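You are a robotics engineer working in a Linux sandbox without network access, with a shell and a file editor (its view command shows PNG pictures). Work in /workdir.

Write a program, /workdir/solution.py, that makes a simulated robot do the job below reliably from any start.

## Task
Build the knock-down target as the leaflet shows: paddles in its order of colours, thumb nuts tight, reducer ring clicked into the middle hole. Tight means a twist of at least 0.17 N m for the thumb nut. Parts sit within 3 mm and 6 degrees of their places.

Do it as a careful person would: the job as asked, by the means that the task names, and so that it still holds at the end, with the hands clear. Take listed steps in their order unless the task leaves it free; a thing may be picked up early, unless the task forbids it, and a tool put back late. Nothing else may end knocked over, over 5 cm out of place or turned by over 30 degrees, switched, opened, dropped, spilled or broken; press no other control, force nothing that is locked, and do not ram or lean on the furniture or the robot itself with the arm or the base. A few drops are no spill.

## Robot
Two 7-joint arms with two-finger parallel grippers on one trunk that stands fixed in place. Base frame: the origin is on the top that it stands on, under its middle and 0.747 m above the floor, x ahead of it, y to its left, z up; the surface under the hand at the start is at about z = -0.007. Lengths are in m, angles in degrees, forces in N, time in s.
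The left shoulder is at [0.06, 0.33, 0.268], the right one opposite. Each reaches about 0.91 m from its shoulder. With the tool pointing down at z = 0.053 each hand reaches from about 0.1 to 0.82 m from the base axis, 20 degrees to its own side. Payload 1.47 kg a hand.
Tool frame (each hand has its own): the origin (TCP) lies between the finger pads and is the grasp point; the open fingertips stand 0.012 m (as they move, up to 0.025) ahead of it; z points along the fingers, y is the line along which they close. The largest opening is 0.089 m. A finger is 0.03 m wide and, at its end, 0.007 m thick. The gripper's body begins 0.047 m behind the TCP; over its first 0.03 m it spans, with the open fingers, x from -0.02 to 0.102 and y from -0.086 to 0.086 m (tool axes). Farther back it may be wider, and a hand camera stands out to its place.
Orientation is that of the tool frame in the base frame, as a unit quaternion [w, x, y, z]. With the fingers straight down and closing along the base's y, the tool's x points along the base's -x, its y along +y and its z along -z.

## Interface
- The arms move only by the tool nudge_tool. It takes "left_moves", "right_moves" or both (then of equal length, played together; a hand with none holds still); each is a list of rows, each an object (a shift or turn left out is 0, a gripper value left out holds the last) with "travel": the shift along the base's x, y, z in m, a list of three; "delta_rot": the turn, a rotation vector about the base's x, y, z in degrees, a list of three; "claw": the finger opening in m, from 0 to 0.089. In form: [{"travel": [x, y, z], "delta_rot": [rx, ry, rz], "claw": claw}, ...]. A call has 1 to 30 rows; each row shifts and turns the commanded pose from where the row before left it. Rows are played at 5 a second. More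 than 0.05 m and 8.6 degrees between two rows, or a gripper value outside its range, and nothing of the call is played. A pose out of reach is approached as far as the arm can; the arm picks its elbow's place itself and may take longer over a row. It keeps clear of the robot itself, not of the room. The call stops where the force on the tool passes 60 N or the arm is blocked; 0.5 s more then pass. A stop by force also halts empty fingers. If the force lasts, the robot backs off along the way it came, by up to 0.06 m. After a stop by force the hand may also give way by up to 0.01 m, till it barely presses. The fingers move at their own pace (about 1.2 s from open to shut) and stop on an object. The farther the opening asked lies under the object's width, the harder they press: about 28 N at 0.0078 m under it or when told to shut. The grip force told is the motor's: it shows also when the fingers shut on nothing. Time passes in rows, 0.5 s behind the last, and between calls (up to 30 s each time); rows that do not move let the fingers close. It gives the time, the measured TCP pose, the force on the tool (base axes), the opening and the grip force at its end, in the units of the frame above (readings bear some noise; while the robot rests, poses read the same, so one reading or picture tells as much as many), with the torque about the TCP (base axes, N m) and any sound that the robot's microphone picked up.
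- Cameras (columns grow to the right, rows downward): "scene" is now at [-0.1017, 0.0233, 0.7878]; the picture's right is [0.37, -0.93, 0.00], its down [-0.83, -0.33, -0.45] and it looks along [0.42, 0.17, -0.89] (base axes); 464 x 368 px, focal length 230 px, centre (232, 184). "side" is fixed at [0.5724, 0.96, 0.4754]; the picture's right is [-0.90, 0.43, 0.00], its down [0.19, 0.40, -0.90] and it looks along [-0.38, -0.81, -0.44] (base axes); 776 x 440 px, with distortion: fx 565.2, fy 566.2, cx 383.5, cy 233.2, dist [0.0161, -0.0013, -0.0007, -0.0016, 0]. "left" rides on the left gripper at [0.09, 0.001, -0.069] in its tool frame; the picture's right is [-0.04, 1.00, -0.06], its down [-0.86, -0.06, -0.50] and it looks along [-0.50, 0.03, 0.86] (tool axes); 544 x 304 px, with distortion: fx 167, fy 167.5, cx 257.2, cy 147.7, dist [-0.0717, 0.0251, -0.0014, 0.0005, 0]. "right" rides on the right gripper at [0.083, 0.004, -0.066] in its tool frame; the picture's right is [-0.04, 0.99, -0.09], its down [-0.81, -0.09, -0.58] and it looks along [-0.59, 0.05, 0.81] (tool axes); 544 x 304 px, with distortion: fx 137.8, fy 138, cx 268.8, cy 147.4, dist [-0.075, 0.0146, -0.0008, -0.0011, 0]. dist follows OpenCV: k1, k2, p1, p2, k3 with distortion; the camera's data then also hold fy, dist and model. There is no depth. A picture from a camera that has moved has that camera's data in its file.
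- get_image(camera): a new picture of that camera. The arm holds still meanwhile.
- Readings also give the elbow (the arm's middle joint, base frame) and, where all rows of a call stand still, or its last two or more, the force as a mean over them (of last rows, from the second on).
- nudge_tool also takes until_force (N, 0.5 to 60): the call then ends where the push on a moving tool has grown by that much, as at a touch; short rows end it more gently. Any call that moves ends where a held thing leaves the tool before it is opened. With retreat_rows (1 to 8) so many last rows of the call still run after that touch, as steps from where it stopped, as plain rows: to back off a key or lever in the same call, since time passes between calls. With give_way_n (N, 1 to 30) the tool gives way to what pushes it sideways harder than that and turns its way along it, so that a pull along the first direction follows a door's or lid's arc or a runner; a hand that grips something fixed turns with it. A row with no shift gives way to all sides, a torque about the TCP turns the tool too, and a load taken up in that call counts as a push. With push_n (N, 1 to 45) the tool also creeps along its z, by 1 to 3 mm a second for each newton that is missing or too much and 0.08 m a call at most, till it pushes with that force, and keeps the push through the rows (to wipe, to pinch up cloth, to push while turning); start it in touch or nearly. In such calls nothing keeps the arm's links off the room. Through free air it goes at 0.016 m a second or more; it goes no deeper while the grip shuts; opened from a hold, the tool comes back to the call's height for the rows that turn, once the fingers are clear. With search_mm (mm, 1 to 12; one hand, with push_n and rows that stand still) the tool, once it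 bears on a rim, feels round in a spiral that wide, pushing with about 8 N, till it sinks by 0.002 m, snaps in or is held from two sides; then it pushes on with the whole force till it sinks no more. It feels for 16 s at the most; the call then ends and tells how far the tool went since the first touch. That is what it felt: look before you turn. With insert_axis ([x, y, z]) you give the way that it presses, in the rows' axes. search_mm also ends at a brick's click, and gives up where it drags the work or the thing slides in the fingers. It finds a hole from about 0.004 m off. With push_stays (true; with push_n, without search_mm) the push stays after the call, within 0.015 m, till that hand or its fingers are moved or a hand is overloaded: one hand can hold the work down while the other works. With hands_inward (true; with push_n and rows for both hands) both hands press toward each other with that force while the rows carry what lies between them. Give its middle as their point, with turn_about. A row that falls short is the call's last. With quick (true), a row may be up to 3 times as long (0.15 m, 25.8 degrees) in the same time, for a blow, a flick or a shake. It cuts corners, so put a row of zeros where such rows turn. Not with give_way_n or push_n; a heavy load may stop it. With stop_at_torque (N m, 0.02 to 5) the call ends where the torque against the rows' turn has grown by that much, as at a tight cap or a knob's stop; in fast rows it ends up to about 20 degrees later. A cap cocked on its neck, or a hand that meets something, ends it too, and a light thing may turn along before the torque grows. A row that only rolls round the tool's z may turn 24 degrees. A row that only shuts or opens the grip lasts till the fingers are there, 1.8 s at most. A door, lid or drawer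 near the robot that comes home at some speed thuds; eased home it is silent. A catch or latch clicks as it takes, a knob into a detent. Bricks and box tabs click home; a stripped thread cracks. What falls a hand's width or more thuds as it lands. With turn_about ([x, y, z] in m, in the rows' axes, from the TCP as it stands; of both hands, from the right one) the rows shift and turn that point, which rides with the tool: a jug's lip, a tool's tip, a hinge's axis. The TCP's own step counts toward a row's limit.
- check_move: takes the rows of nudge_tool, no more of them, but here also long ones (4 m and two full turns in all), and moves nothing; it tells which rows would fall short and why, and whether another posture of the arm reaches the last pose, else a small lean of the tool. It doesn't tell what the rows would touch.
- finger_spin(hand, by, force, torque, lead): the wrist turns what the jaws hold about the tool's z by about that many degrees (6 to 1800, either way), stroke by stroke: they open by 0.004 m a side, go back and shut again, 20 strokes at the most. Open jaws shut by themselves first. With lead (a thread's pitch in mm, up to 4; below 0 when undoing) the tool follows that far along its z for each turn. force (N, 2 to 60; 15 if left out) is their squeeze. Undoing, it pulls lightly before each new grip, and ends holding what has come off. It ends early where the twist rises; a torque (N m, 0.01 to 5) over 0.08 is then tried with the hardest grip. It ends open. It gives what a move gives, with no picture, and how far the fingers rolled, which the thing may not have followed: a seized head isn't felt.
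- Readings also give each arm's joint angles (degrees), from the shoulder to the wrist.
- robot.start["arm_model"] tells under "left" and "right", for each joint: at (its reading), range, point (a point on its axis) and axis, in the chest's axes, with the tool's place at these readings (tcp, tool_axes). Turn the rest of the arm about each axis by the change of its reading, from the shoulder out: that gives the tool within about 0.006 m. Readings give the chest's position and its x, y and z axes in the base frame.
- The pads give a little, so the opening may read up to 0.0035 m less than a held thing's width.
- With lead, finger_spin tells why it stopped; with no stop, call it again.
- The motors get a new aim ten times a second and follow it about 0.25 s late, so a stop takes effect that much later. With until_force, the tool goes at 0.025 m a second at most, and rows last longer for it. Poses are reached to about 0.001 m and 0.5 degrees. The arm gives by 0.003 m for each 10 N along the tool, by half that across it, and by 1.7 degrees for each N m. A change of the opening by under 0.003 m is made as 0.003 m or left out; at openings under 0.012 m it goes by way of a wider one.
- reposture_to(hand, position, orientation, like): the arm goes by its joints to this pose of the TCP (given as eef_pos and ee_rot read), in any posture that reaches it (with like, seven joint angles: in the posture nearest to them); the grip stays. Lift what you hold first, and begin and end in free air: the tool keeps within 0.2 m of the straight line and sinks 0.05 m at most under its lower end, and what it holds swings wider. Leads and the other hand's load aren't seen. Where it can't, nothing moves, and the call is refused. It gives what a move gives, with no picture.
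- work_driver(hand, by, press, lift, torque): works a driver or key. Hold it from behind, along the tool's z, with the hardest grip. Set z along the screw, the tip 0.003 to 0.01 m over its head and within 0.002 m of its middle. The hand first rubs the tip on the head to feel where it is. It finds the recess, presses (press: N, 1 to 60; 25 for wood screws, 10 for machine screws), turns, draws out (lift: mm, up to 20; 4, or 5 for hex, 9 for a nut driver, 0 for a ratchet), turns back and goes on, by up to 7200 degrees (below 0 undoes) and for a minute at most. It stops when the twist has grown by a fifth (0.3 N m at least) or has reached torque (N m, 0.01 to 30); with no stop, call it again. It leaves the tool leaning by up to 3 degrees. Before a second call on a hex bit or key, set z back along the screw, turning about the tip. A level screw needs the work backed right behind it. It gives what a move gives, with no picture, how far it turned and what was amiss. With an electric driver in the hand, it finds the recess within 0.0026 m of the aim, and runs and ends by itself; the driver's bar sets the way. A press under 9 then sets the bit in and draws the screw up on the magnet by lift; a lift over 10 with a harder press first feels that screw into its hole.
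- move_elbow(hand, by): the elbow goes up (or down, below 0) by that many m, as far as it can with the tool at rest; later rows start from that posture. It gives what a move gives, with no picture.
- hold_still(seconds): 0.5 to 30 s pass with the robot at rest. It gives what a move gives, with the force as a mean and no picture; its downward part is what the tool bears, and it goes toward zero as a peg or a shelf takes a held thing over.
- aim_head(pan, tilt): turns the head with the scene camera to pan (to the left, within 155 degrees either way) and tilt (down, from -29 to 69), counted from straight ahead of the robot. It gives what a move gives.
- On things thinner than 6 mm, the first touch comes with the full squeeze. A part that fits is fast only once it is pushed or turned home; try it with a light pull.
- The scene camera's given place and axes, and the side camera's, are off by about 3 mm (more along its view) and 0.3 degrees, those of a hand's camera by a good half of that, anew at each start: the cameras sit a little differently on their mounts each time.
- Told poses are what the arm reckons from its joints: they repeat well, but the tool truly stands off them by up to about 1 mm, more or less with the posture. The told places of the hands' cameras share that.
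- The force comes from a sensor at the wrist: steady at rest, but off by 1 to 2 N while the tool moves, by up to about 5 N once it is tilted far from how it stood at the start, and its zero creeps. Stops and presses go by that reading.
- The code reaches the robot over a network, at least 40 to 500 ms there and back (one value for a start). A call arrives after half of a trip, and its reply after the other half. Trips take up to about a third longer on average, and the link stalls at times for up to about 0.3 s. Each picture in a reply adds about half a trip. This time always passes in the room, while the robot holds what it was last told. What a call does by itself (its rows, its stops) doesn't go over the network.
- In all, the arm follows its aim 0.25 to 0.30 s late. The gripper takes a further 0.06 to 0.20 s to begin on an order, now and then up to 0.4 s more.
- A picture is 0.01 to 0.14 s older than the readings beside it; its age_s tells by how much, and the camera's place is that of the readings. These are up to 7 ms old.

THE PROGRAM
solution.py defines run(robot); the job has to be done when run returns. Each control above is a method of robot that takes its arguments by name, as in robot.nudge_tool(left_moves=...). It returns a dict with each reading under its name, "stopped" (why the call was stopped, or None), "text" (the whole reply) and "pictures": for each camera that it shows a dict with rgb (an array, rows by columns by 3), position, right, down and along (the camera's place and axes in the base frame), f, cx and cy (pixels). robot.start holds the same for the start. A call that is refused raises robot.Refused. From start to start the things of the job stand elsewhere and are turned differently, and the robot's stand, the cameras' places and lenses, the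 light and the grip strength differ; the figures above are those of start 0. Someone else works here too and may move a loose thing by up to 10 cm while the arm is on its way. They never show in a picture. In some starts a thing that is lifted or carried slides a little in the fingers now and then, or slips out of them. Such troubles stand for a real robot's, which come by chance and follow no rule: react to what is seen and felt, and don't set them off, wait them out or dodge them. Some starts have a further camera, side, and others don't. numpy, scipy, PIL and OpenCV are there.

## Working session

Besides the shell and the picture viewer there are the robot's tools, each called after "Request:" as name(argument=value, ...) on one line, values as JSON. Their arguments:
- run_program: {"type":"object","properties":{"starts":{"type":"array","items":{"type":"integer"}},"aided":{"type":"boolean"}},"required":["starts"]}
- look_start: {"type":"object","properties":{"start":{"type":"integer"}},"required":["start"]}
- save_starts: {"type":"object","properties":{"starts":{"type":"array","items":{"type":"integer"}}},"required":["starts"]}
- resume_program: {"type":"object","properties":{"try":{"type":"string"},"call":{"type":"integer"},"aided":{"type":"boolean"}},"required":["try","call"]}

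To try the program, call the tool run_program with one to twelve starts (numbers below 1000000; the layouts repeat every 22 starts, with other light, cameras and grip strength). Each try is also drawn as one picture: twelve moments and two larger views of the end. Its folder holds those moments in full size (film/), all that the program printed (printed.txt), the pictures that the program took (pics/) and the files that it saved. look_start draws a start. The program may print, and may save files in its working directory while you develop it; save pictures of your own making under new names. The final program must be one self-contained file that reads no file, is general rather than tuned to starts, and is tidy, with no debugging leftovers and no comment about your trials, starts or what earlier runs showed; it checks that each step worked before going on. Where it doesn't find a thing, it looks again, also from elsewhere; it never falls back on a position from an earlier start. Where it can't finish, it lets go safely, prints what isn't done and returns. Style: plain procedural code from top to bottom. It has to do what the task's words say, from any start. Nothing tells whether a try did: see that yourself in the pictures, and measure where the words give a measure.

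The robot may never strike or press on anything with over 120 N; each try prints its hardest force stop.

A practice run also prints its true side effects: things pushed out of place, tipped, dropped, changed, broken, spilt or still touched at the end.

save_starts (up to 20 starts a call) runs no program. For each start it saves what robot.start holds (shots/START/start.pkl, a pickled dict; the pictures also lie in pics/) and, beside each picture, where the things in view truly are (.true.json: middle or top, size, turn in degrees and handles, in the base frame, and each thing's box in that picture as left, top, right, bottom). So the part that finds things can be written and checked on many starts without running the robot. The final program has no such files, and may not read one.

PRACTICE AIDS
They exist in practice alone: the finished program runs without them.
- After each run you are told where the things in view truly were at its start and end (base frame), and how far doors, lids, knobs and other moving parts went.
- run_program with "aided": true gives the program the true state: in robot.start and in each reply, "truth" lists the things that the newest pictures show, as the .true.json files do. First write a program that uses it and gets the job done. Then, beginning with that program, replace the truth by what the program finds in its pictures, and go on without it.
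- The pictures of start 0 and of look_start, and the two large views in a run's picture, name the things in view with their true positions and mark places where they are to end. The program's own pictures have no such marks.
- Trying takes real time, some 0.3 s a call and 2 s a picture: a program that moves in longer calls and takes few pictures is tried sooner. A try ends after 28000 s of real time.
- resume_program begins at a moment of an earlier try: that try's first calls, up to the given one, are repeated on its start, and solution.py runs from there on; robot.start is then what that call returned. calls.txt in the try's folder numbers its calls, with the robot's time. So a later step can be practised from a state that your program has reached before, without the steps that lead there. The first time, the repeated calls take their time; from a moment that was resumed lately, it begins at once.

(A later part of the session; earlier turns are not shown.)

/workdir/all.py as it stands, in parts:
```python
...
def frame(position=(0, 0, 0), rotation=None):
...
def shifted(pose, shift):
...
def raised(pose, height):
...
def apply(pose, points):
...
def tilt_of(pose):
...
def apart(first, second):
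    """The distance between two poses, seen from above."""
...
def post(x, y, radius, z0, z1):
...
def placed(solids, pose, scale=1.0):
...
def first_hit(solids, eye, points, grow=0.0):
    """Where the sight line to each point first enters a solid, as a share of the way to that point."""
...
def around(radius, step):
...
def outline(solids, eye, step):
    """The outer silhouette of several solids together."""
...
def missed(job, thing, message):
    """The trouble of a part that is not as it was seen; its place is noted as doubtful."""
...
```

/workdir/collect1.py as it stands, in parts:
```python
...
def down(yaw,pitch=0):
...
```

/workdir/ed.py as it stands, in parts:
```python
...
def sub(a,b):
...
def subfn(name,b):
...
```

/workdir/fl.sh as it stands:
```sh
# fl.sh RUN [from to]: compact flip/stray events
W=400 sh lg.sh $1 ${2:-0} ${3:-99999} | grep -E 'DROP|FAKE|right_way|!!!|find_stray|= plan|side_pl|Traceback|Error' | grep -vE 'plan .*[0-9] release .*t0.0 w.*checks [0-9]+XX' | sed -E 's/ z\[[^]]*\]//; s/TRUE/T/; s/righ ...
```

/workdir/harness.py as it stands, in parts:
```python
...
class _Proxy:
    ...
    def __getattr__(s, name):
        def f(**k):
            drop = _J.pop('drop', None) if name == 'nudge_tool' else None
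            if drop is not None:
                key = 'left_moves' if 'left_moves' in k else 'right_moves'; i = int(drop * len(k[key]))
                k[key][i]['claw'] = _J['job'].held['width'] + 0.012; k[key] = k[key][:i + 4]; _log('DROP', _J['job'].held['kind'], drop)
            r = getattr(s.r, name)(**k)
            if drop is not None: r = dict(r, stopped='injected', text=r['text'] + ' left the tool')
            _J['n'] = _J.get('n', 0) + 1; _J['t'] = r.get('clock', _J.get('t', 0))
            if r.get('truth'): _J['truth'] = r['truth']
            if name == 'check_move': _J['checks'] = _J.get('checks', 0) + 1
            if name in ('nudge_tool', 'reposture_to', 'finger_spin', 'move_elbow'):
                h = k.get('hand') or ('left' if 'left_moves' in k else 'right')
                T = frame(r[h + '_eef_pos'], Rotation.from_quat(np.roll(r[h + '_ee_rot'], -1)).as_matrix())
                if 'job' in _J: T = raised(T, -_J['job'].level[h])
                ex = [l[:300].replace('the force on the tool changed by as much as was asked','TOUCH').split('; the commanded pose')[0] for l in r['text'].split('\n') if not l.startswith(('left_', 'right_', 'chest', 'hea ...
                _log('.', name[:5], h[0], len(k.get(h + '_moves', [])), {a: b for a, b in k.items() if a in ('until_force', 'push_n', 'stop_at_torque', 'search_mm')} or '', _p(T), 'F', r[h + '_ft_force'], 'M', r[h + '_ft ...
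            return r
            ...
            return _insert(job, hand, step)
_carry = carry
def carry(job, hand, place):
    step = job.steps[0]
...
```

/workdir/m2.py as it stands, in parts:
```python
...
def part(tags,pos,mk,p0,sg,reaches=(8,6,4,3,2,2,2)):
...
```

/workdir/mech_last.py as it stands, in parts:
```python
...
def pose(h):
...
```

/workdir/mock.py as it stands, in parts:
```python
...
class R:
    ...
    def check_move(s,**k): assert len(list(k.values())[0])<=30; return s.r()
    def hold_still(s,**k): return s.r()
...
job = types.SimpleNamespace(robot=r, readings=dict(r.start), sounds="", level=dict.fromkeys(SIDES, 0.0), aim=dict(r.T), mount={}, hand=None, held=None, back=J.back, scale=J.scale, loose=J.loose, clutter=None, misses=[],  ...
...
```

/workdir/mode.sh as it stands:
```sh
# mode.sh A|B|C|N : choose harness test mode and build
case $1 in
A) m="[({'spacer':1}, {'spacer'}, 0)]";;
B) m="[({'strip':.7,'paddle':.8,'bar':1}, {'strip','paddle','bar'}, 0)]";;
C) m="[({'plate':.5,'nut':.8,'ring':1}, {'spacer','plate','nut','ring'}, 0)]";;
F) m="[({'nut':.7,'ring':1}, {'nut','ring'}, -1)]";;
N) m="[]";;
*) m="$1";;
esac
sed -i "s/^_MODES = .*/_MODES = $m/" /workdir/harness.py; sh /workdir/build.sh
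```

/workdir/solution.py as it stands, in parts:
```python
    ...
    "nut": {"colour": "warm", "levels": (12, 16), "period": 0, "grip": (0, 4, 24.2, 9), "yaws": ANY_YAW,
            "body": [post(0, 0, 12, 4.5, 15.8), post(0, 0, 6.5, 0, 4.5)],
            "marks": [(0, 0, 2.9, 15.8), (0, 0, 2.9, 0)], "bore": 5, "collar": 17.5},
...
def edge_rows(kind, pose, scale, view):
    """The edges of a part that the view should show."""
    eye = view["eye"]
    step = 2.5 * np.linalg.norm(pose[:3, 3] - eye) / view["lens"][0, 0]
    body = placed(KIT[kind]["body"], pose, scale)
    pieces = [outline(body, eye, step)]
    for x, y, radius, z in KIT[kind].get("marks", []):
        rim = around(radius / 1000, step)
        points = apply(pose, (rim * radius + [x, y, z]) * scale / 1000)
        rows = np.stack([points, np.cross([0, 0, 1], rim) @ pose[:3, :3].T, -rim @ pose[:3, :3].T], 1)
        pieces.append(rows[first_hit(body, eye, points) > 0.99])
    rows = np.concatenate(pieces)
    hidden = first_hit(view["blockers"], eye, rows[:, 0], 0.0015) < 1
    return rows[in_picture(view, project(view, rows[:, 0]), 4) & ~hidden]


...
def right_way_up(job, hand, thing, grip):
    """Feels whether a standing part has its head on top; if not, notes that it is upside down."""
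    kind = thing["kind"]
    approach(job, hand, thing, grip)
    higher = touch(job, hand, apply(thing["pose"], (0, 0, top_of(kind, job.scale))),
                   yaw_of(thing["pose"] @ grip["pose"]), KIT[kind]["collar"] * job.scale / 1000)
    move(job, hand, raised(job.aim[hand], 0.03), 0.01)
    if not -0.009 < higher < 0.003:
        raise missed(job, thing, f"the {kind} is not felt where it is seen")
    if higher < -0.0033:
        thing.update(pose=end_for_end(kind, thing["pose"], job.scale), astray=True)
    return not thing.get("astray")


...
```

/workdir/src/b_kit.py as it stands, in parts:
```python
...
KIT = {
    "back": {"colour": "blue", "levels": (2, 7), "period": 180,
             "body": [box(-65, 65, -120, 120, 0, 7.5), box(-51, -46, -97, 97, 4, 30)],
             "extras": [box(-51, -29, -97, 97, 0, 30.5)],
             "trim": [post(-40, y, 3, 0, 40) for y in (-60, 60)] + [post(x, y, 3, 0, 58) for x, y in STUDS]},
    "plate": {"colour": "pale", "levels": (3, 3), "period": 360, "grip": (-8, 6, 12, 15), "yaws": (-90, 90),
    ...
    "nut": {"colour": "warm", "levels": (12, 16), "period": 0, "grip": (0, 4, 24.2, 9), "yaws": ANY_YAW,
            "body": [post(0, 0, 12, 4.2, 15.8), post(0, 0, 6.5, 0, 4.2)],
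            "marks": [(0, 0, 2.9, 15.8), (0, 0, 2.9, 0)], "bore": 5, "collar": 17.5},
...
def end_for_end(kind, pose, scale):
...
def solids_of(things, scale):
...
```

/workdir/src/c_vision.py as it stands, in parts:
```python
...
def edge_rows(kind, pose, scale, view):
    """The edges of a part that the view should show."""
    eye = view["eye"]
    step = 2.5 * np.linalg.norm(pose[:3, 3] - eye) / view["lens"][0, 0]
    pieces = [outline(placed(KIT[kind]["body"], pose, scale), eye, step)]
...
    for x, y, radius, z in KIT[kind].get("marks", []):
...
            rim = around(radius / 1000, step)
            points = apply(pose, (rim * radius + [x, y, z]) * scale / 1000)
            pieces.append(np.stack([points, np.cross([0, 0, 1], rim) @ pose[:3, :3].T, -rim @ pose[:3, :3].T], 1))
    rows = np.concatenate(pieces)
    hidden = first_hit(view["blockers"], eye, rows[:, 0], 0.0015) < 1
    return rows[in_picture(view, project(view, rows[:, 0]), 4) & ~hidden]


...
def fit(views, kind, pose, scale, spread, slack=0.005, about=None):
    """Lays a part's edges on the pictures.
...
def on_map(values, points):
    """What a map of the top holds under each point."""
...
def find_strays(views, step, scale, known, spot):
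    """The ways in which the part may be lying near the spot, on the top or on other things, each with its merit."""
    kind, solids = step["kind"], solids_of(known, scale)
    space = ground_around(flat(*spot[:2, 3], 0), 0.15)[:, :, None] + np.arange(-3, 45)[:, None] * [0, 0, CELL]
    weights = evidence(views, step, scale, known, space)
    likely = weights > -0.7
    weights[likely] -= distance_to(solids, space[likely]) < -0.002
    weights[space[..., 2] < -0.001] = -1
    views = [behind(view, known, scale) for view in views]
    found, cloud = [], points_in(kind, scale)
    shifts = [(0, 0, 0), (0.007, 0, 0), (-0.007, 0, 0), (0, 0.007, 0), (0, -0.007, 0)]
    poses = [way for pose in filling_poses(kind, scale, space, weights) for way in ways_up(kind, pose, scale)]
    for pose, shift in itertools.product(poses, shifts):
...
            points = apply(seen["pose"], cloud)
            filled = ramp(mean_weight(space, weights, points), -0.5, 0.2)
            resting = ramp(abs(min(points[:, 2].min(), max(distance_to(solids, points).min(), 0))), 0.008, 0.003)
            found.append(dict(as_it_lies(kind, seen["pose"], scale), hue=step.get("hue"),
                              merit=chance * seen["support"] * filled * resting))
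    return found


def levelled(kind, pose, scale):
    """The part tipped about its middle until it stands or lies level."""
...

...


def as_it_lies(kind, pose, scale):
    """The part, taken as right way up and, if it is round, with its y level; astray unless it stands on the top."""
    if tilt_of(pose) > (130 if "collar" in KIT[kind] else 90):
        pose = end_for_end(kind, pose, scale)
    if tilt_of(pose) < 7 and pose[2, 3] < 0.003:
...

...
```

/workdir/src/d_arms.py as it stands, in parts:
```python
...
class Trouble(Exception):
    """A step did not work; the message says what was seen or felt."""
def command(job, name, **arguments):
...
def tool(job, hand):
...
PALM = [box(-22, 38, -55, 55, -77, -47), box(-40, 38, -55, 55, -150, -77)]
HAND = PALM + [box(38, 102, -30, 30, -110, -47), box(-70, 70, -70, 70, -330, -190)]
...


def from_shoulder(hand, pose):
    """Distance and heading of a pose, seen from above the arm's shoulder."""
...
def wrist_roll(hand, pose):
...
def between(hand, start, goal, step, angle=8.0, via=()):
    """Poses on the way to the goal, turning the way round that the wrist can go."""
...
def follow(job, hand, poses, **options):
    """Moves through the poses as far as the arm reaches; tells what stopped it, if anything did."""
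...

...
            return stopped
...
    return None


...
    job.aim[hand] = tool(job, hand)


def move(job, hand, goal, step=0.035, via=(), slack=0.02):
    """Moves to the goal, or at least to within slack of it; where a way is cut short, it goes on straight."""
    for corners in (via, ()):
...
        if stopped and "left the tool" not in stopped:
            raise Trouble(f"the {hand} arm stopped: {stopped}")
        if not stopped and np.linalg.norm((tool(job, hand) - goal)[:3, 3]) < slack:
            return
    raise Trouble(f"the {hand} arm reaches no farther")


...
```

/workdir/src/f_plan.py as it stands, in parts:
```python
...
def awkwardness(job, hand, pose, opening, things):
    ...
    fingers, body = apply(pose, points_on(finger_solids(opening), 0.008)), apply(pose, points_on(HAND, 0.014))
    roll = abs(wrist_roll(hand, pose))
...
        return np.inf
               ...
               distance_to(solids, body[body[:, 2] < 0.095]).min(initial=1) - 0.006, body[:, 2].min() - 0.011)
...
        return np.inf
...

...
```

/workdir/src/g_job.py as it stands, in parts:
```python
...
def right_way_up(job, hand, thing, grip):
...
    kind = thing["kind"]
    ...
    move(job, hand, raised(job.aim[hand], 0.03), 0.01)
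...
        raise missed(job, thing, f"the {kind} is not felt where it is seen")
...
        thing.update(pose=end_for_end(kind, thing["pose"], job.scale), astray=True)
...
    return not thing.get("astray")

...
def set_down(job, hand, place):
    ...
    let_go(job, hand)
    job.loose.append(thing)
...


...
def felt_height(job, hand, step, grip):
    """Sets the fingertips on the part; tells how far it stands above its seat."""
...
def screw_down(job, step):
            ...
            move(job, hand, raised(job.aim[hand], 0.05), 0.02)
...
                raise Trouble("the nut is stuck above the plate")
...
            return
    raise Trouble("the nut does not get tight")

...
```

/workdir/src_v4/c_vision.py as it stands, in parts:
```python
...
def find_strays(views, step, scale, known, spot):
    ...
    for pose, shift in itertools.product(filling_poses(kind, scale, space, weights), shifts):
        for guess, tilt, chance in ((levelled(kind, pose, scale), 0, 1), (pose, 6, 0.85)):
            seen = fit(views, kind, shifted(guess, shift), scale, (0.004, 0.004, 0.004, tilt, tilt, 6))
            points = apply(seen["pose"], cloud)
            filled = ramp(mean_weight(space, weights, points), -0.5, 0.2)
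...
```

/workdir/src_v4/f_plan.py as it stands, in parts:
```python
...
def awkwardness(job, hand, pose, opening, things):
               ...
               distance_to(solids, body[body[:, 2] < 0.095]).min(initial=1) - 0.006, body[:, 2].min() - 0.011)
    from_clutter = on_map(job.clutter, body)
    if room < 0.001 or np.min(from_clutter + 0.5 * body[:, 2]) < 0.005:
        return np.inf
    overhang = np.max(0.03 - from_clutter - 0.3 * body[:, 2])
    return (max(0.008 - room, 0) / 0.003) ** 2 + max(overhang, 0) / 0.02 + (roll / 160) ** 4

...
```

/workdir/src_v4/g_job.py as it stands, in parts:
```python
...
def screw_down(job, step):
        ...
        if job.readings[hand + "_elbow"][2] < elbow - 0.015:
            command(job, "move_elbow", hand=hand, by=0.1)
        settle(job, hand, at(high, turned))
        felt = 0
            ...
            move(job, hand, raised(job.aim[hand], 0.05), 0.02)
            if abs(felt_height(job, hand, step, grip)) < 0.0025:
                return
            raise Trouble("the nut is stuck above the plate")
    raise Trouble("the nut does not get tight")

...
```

```bash
cd /workdir && cat > e1.py <<'E'
from ed import *
sub('''post(0, 0, 12, 4.5, 15.8), post(0, 0, 6.5, 0, 4.5)''','''post(0, 0, 12, 4.2, 15.8), post(0, 0, 6.5, 0, 4.2)''')
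sub('''    body = placed(KIT[kind]["body"], pose, scale)
    pieces = [outline(body, eye, step)]
''','''    pieces = [outline(placed(KIT[kind]["body"], pose, scale), eye, step)]
    facing = (eye - pose[:3, 3]) @ pose[:3, 2] / np.linalg.norm(eye - pose[:3, 3])
''')
sub('''        rim = around(radius / 1000, step)
        points = apply(pose, (rim * radius + [x, y, z]) * scale / 1000)
        rows = np.stack([points, np.cross([0, 0, 1], rim) @ pose[:3, :3].T, -rim @ pose[:3, :3].T], 1)
        pieces.append(rows[first_hit(body, eye, points) > 0.99])
''','''        if (facing if z else -facing) > 0.5:
            rim = around(radius / 1000, step)
            points = apply(pose, (rim * radius + [x, y, z]) * scale / 1000)
            pieces.append(np.stack([points, np.cross([0, 0, 1], rim) @ pose[:3, :3].T, -rim @ pose[:3, :3].T], 1))
''')
sub('''        for guess, tilt, chance in ((levelled(kind, pose, scale), 0, 1), (pose, 6, 0.85)):
            seen = fit(views, kind, shifted(guess, shift), scale, (0.004, 0.004, 0.004, tilt, tilt, 6))
''','''        level = levelled(kind, pose, scale)
        for guess, lift, tilt, chance in ((grounded(kind, level, scale), 0, 0, 1), (level, 0.004, 0, 0.9),
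                                          (pose, 0.004, 6, 0.8)):
            seen = fit(views, kind, shifted(guess, shift), scale, (0.004, 0.004, lift, tilt, tilt, 6))
''')
sub('''def as_it_lies(kind, pose, scale):''','''def grounded(kind, pose, scale):
    """The level part let down on the top."""
    solids = solids_of([{"kind": kind, "pose": pose}], scale)
    return raised(pose, -min((middle - abs(axes) @ half)[2] for _, axes, middle, half in solids))


def as_it_lies(kind, pose, scale):''')
subfn('move','''def travel(job, hand, poses):
    """Like follow, but in short legs, between which the elbow is lifted if it has swung far aside."""
    for first in range(0, len(poses), 8):
        stopped = follow(job, hand, poses[first:first + 8])
        if stopped or "out of reach" in job.readings["text"]:
            return stopped
        distance, heading = from_shoulder(hand, frame(job.readings[hand + "_elbow"]))
        aside = distance * np.sin(np.radians(heading - from_shoulder(hand, tool(job, hand) @ WRIST)[1]))
        if len(poses) > 1 and abs(aside) > 0.16:
            lift_elbow(job, hand)
    return None


def lift_elbow(job, hand):
    command(job, "move_elbow", hand=hand, by=0.12)
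    job.aim[hand] = tool(job, hand)


def move(job, hand, goal, step=0.035, via=(), slack=0.02):
    """Moves to the goal, or at least to within slack of it; where a way is cut short, it goes on straight."""
    for corners in (via, ()):
        stopped = travel(job, hand, between(hand, job.aim[hand], goal, step, via=corners))
        if stopped and "left the tool" not in stopped:
            raise Trouble(f"the {hand} arm stopped: {stopped}")
        if not stopped and np.linalg.norm((tool(job, hand) - goal)[:3, 3]) < slack:
            return
    raise Trouble(f"the {hand} arm reaches no farther")
''')
sub('''            command(job, "move_elbow", hand=hand, by=0.1)
''','''            lift_elbow(job, hand)
''')
sub('''-330, -190)]
''','''-330, -190)]
WRIST = frame((0, 0, -0.24))
''')
sub('''    roll = abs(wrist_roll(hand, pose))
    if fingers[:, 2].min() < -0.0005 or body[:, 2].min() < 0.012 or roll > 160:''','''    roll = abs(wrist_roll(hand, pose))
    cramped = tilt_of(pose) < 130 and from_shoulder(hand, pose @ WRIST)[0] < 0.27
    if fingers[:, 2].min() < -0.0005 or body[:, 2].min() < 0.012 or roll > 160 or cramped:''')
sub('''    overhang = np.max(0.03 - from_clutter - 0.3 * body[:, 2])
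    return (max(0.008 - room, 0) / 0.003) ** 2 + max(overhang, 0) / 0.02 + (roll / 160) ** 4''','''    overhang = sum(np.max(0.03 - on_map(job.clutter, part) - 0.3 * part[:, 2], initial=0) for part in (body, fingers))
    return (max(0.008 - room, 0) / 0.003) ** 2 + overhang / 0.02 + (roll / 160) ** 4''')
sub('''    from_clutter = on_map(job.clutter, body)
    if room < 0.001 or np.min(from_clutter + 0.5 * body[:, 2]) < 0.005:''','''    if room < 0.001 or np.min(on_map(job.clutter, body) + 0.5 * body[:, 2]) < 0.005:''')
sub('''    """Feels whether a standing part has its head on top; if not, notes that it is upside down."""''','''    """Feels whether the part stands on the top with its head up; if not, notes how it lies."""''')
sub('''    if not -0.009 < higher < 0.003:
        raise missed(job, thing, f"the {kind} is not felt where it is seen")
    if higher < -0.0033:
        thing.update(pose=end_for_end(kind, thing["pose"], job.scale), astray=True)
''','''    if abs(higher) > 0.009:
        raise missed(job, thing, f"the {kind} is not felt where it is seen")
    if higher < -0.0018:
        thing.update(pose=end_for_end(kind, thing["pose"], job.scale), astray=True)
    elif higher > 0.0022:
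        thing.update(pose=raised(thing["pose"], higher), astray=True)
''')
sub('''    job.loose.append(thing)
''','''    job.loose.append(thing)
    job.misses = [pose for pose in job.misses if apart(pose, place) > 0.03]
''')
sub('''            if abs(felt_height(job, hand, step, grip)) < 0.0025:
                return
            raise Trouble("the nut is stuck above the plate")
''','''            higher = felt_height(job, hand, step, grip)
            if higher > 0.0025:
                raise Trouble("the nut is stuck above the plate")
            if higher < -0.0025:
                print("Not done as the leaflet shows: a nut is tight but upside down.")
            return
''')
E
python3 e1.py; python3 lint.py; sed -i 's/    def hold_still(s,\*\*k): return s.r()/    def hold_still(s,**k): return s.r()\n    move_elbow=hold_still/' mock.py; python3 mock.py | grep -v way | tail -4
python3 - <<'E'
s=open('/workdir/harness.py').read()
s=s.replace("""            drop = _J.pop('drop', None) if name == 'nudge_tool' else None
""","""            drop = None
            if name == 'nudge_tool' and 'row' in _J:
                n = len(k.get('left_moves') or k['right_moves']); _J['row'] -= n
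                if _J['row'] < 0: drop = (_J.pop('row') + n) / n
            if drop is not None and not _J['job'].held: drop = None
""")
s=s.replace("""_carry = carry
""","""_travel = travel
def travel(job, hand, poses):
    if 'drop' in _J: _J['row'] = _J.pop('drop') * len(poses)
    return _travel(job, hand, poses)
_carry = carry
""")
open('/workdir/harness.py','w').write(s)
E
sh mode.sh B; cat bench.py | head -40; grep -h -E 'slipped' runs/02[46]*/log.txt runs/019*/log.txt runs/020*/log.txt | awk '{print $4,$6}' | sort | uniq -c
```

```text
unused set()
shadows rows_through {'travel'}
long [417, 627, 1013, 1116, 1382] 1752
lay nut 180.0 [260.   -40.    14.64]
lay nut 90.0 [252.68 -40.    11.21]
nut 14.1
ring 0.4
from t6 import *
import dev,os
def cases(runs):
    out=[]
    for run in runs:
        R=rawviews(run); k=next(i for i in range(len(R)) if pickle.loads(R[i]['job'])['loose']); seen=set()
        for ks in hunts(run):
            J=types.SimpleNamespace(**pickle.loads(R[ks[0]]['job'])); st=J.steps[0]; spot=R[ks[0]]['tool']
            known=assembly(J)+[t for t in J.loose if not(doubts(J,t) and alike([t],st))]
            T={tuple(t['centre']):t for i in ks for t in R[i]['truth'] or [] if st['kind'] in t['name'].split() and st.get('hue','') in t['name']}.values()
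            T=[t for t in T if np.abs(np.array(t['centre'][:2])-spot[:2,3]).max()<.13 and all(np.linalg.norm(o['pose'][:2,3]-t['centre'][:2])>.008 for o in alike(known,st))]
            key=(tuple((spot[:2,3]*50).round()),tuple(sorted(tuple(np.round(t['centre'][:2],2)) for t in T)))
            if key in seen or len(ks)<2: continue
            seen.add(key); out.append((run,k,ks,st,known,spot,T))
    return out
@functools.lru_cache(2)
def stockviews(run,k): return [lv(run,i) for i in range(k-5,k)],lv(run,k)['job']
def one(c):
    run,k,ks,st,known,spot,T=c; SV,J0=stockviews(run,k); V=[lv(run,i) for i in ks]
    st=dict(st); cl=clutter_distances(SV,assembly(J0)+J0.loose,J0.scale); note_looks(SV,st,alike(J0.loose,st),J0.scale,assembly(J0)+J0.loose,cl)
    r=CALL(V,st,J0.scale,known,spot,cl)
    if not r: return 0,None,None,None
    m=apply(r['pose'],(0,0,top_of(st['kind'],J0.scale)/2))
    if not T: return r['merit'],None,m,r
    t=min(T,key=lambda t:np.linalg.norm(m[:2]-t['centre'][:2]))
    return r['merit'],(np.linalg.norm(m[:2]-t['centre'][:2])*1e3,tilt_of(r['pose']),t.get('tilt',0)),m,r
CALL=lambda V,st,s,known,spot,cl: max(find_strays(V,st,s,known,spot),key=lambda t:t['merit'],default=None)
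def report(C):
    for c in C:
        m,e,p,r=one(c); T=c[-1]
        print(c[0],c[2][0],len(c[2]),c[3]['kind'],'T%d'%len(T),'%.2f'%m,e and 'err %.1f tilt %.0f/%d'%e or '',p is not None and ('off %.0f z %.0f'%(1e3*np.linalg.norm(p[:2]-c[5][:2,3]),p[2]*1e3),(p[:2]*1e3).round().tolist()) or '')
if __name__=='__main__':
    report(cases([os.path.basename(d) for a in sys.argv[1:] for d in sorted(glob.glob('runs/%s*'%a))]))
      1 carry bar
      2 carry nut
      1 carry paddle
      3 carry spacer
      1 insert strip
      1 pick bar
      8 pick nut
      1 pick ring
      1 pick spacer
      3 pick strip
```

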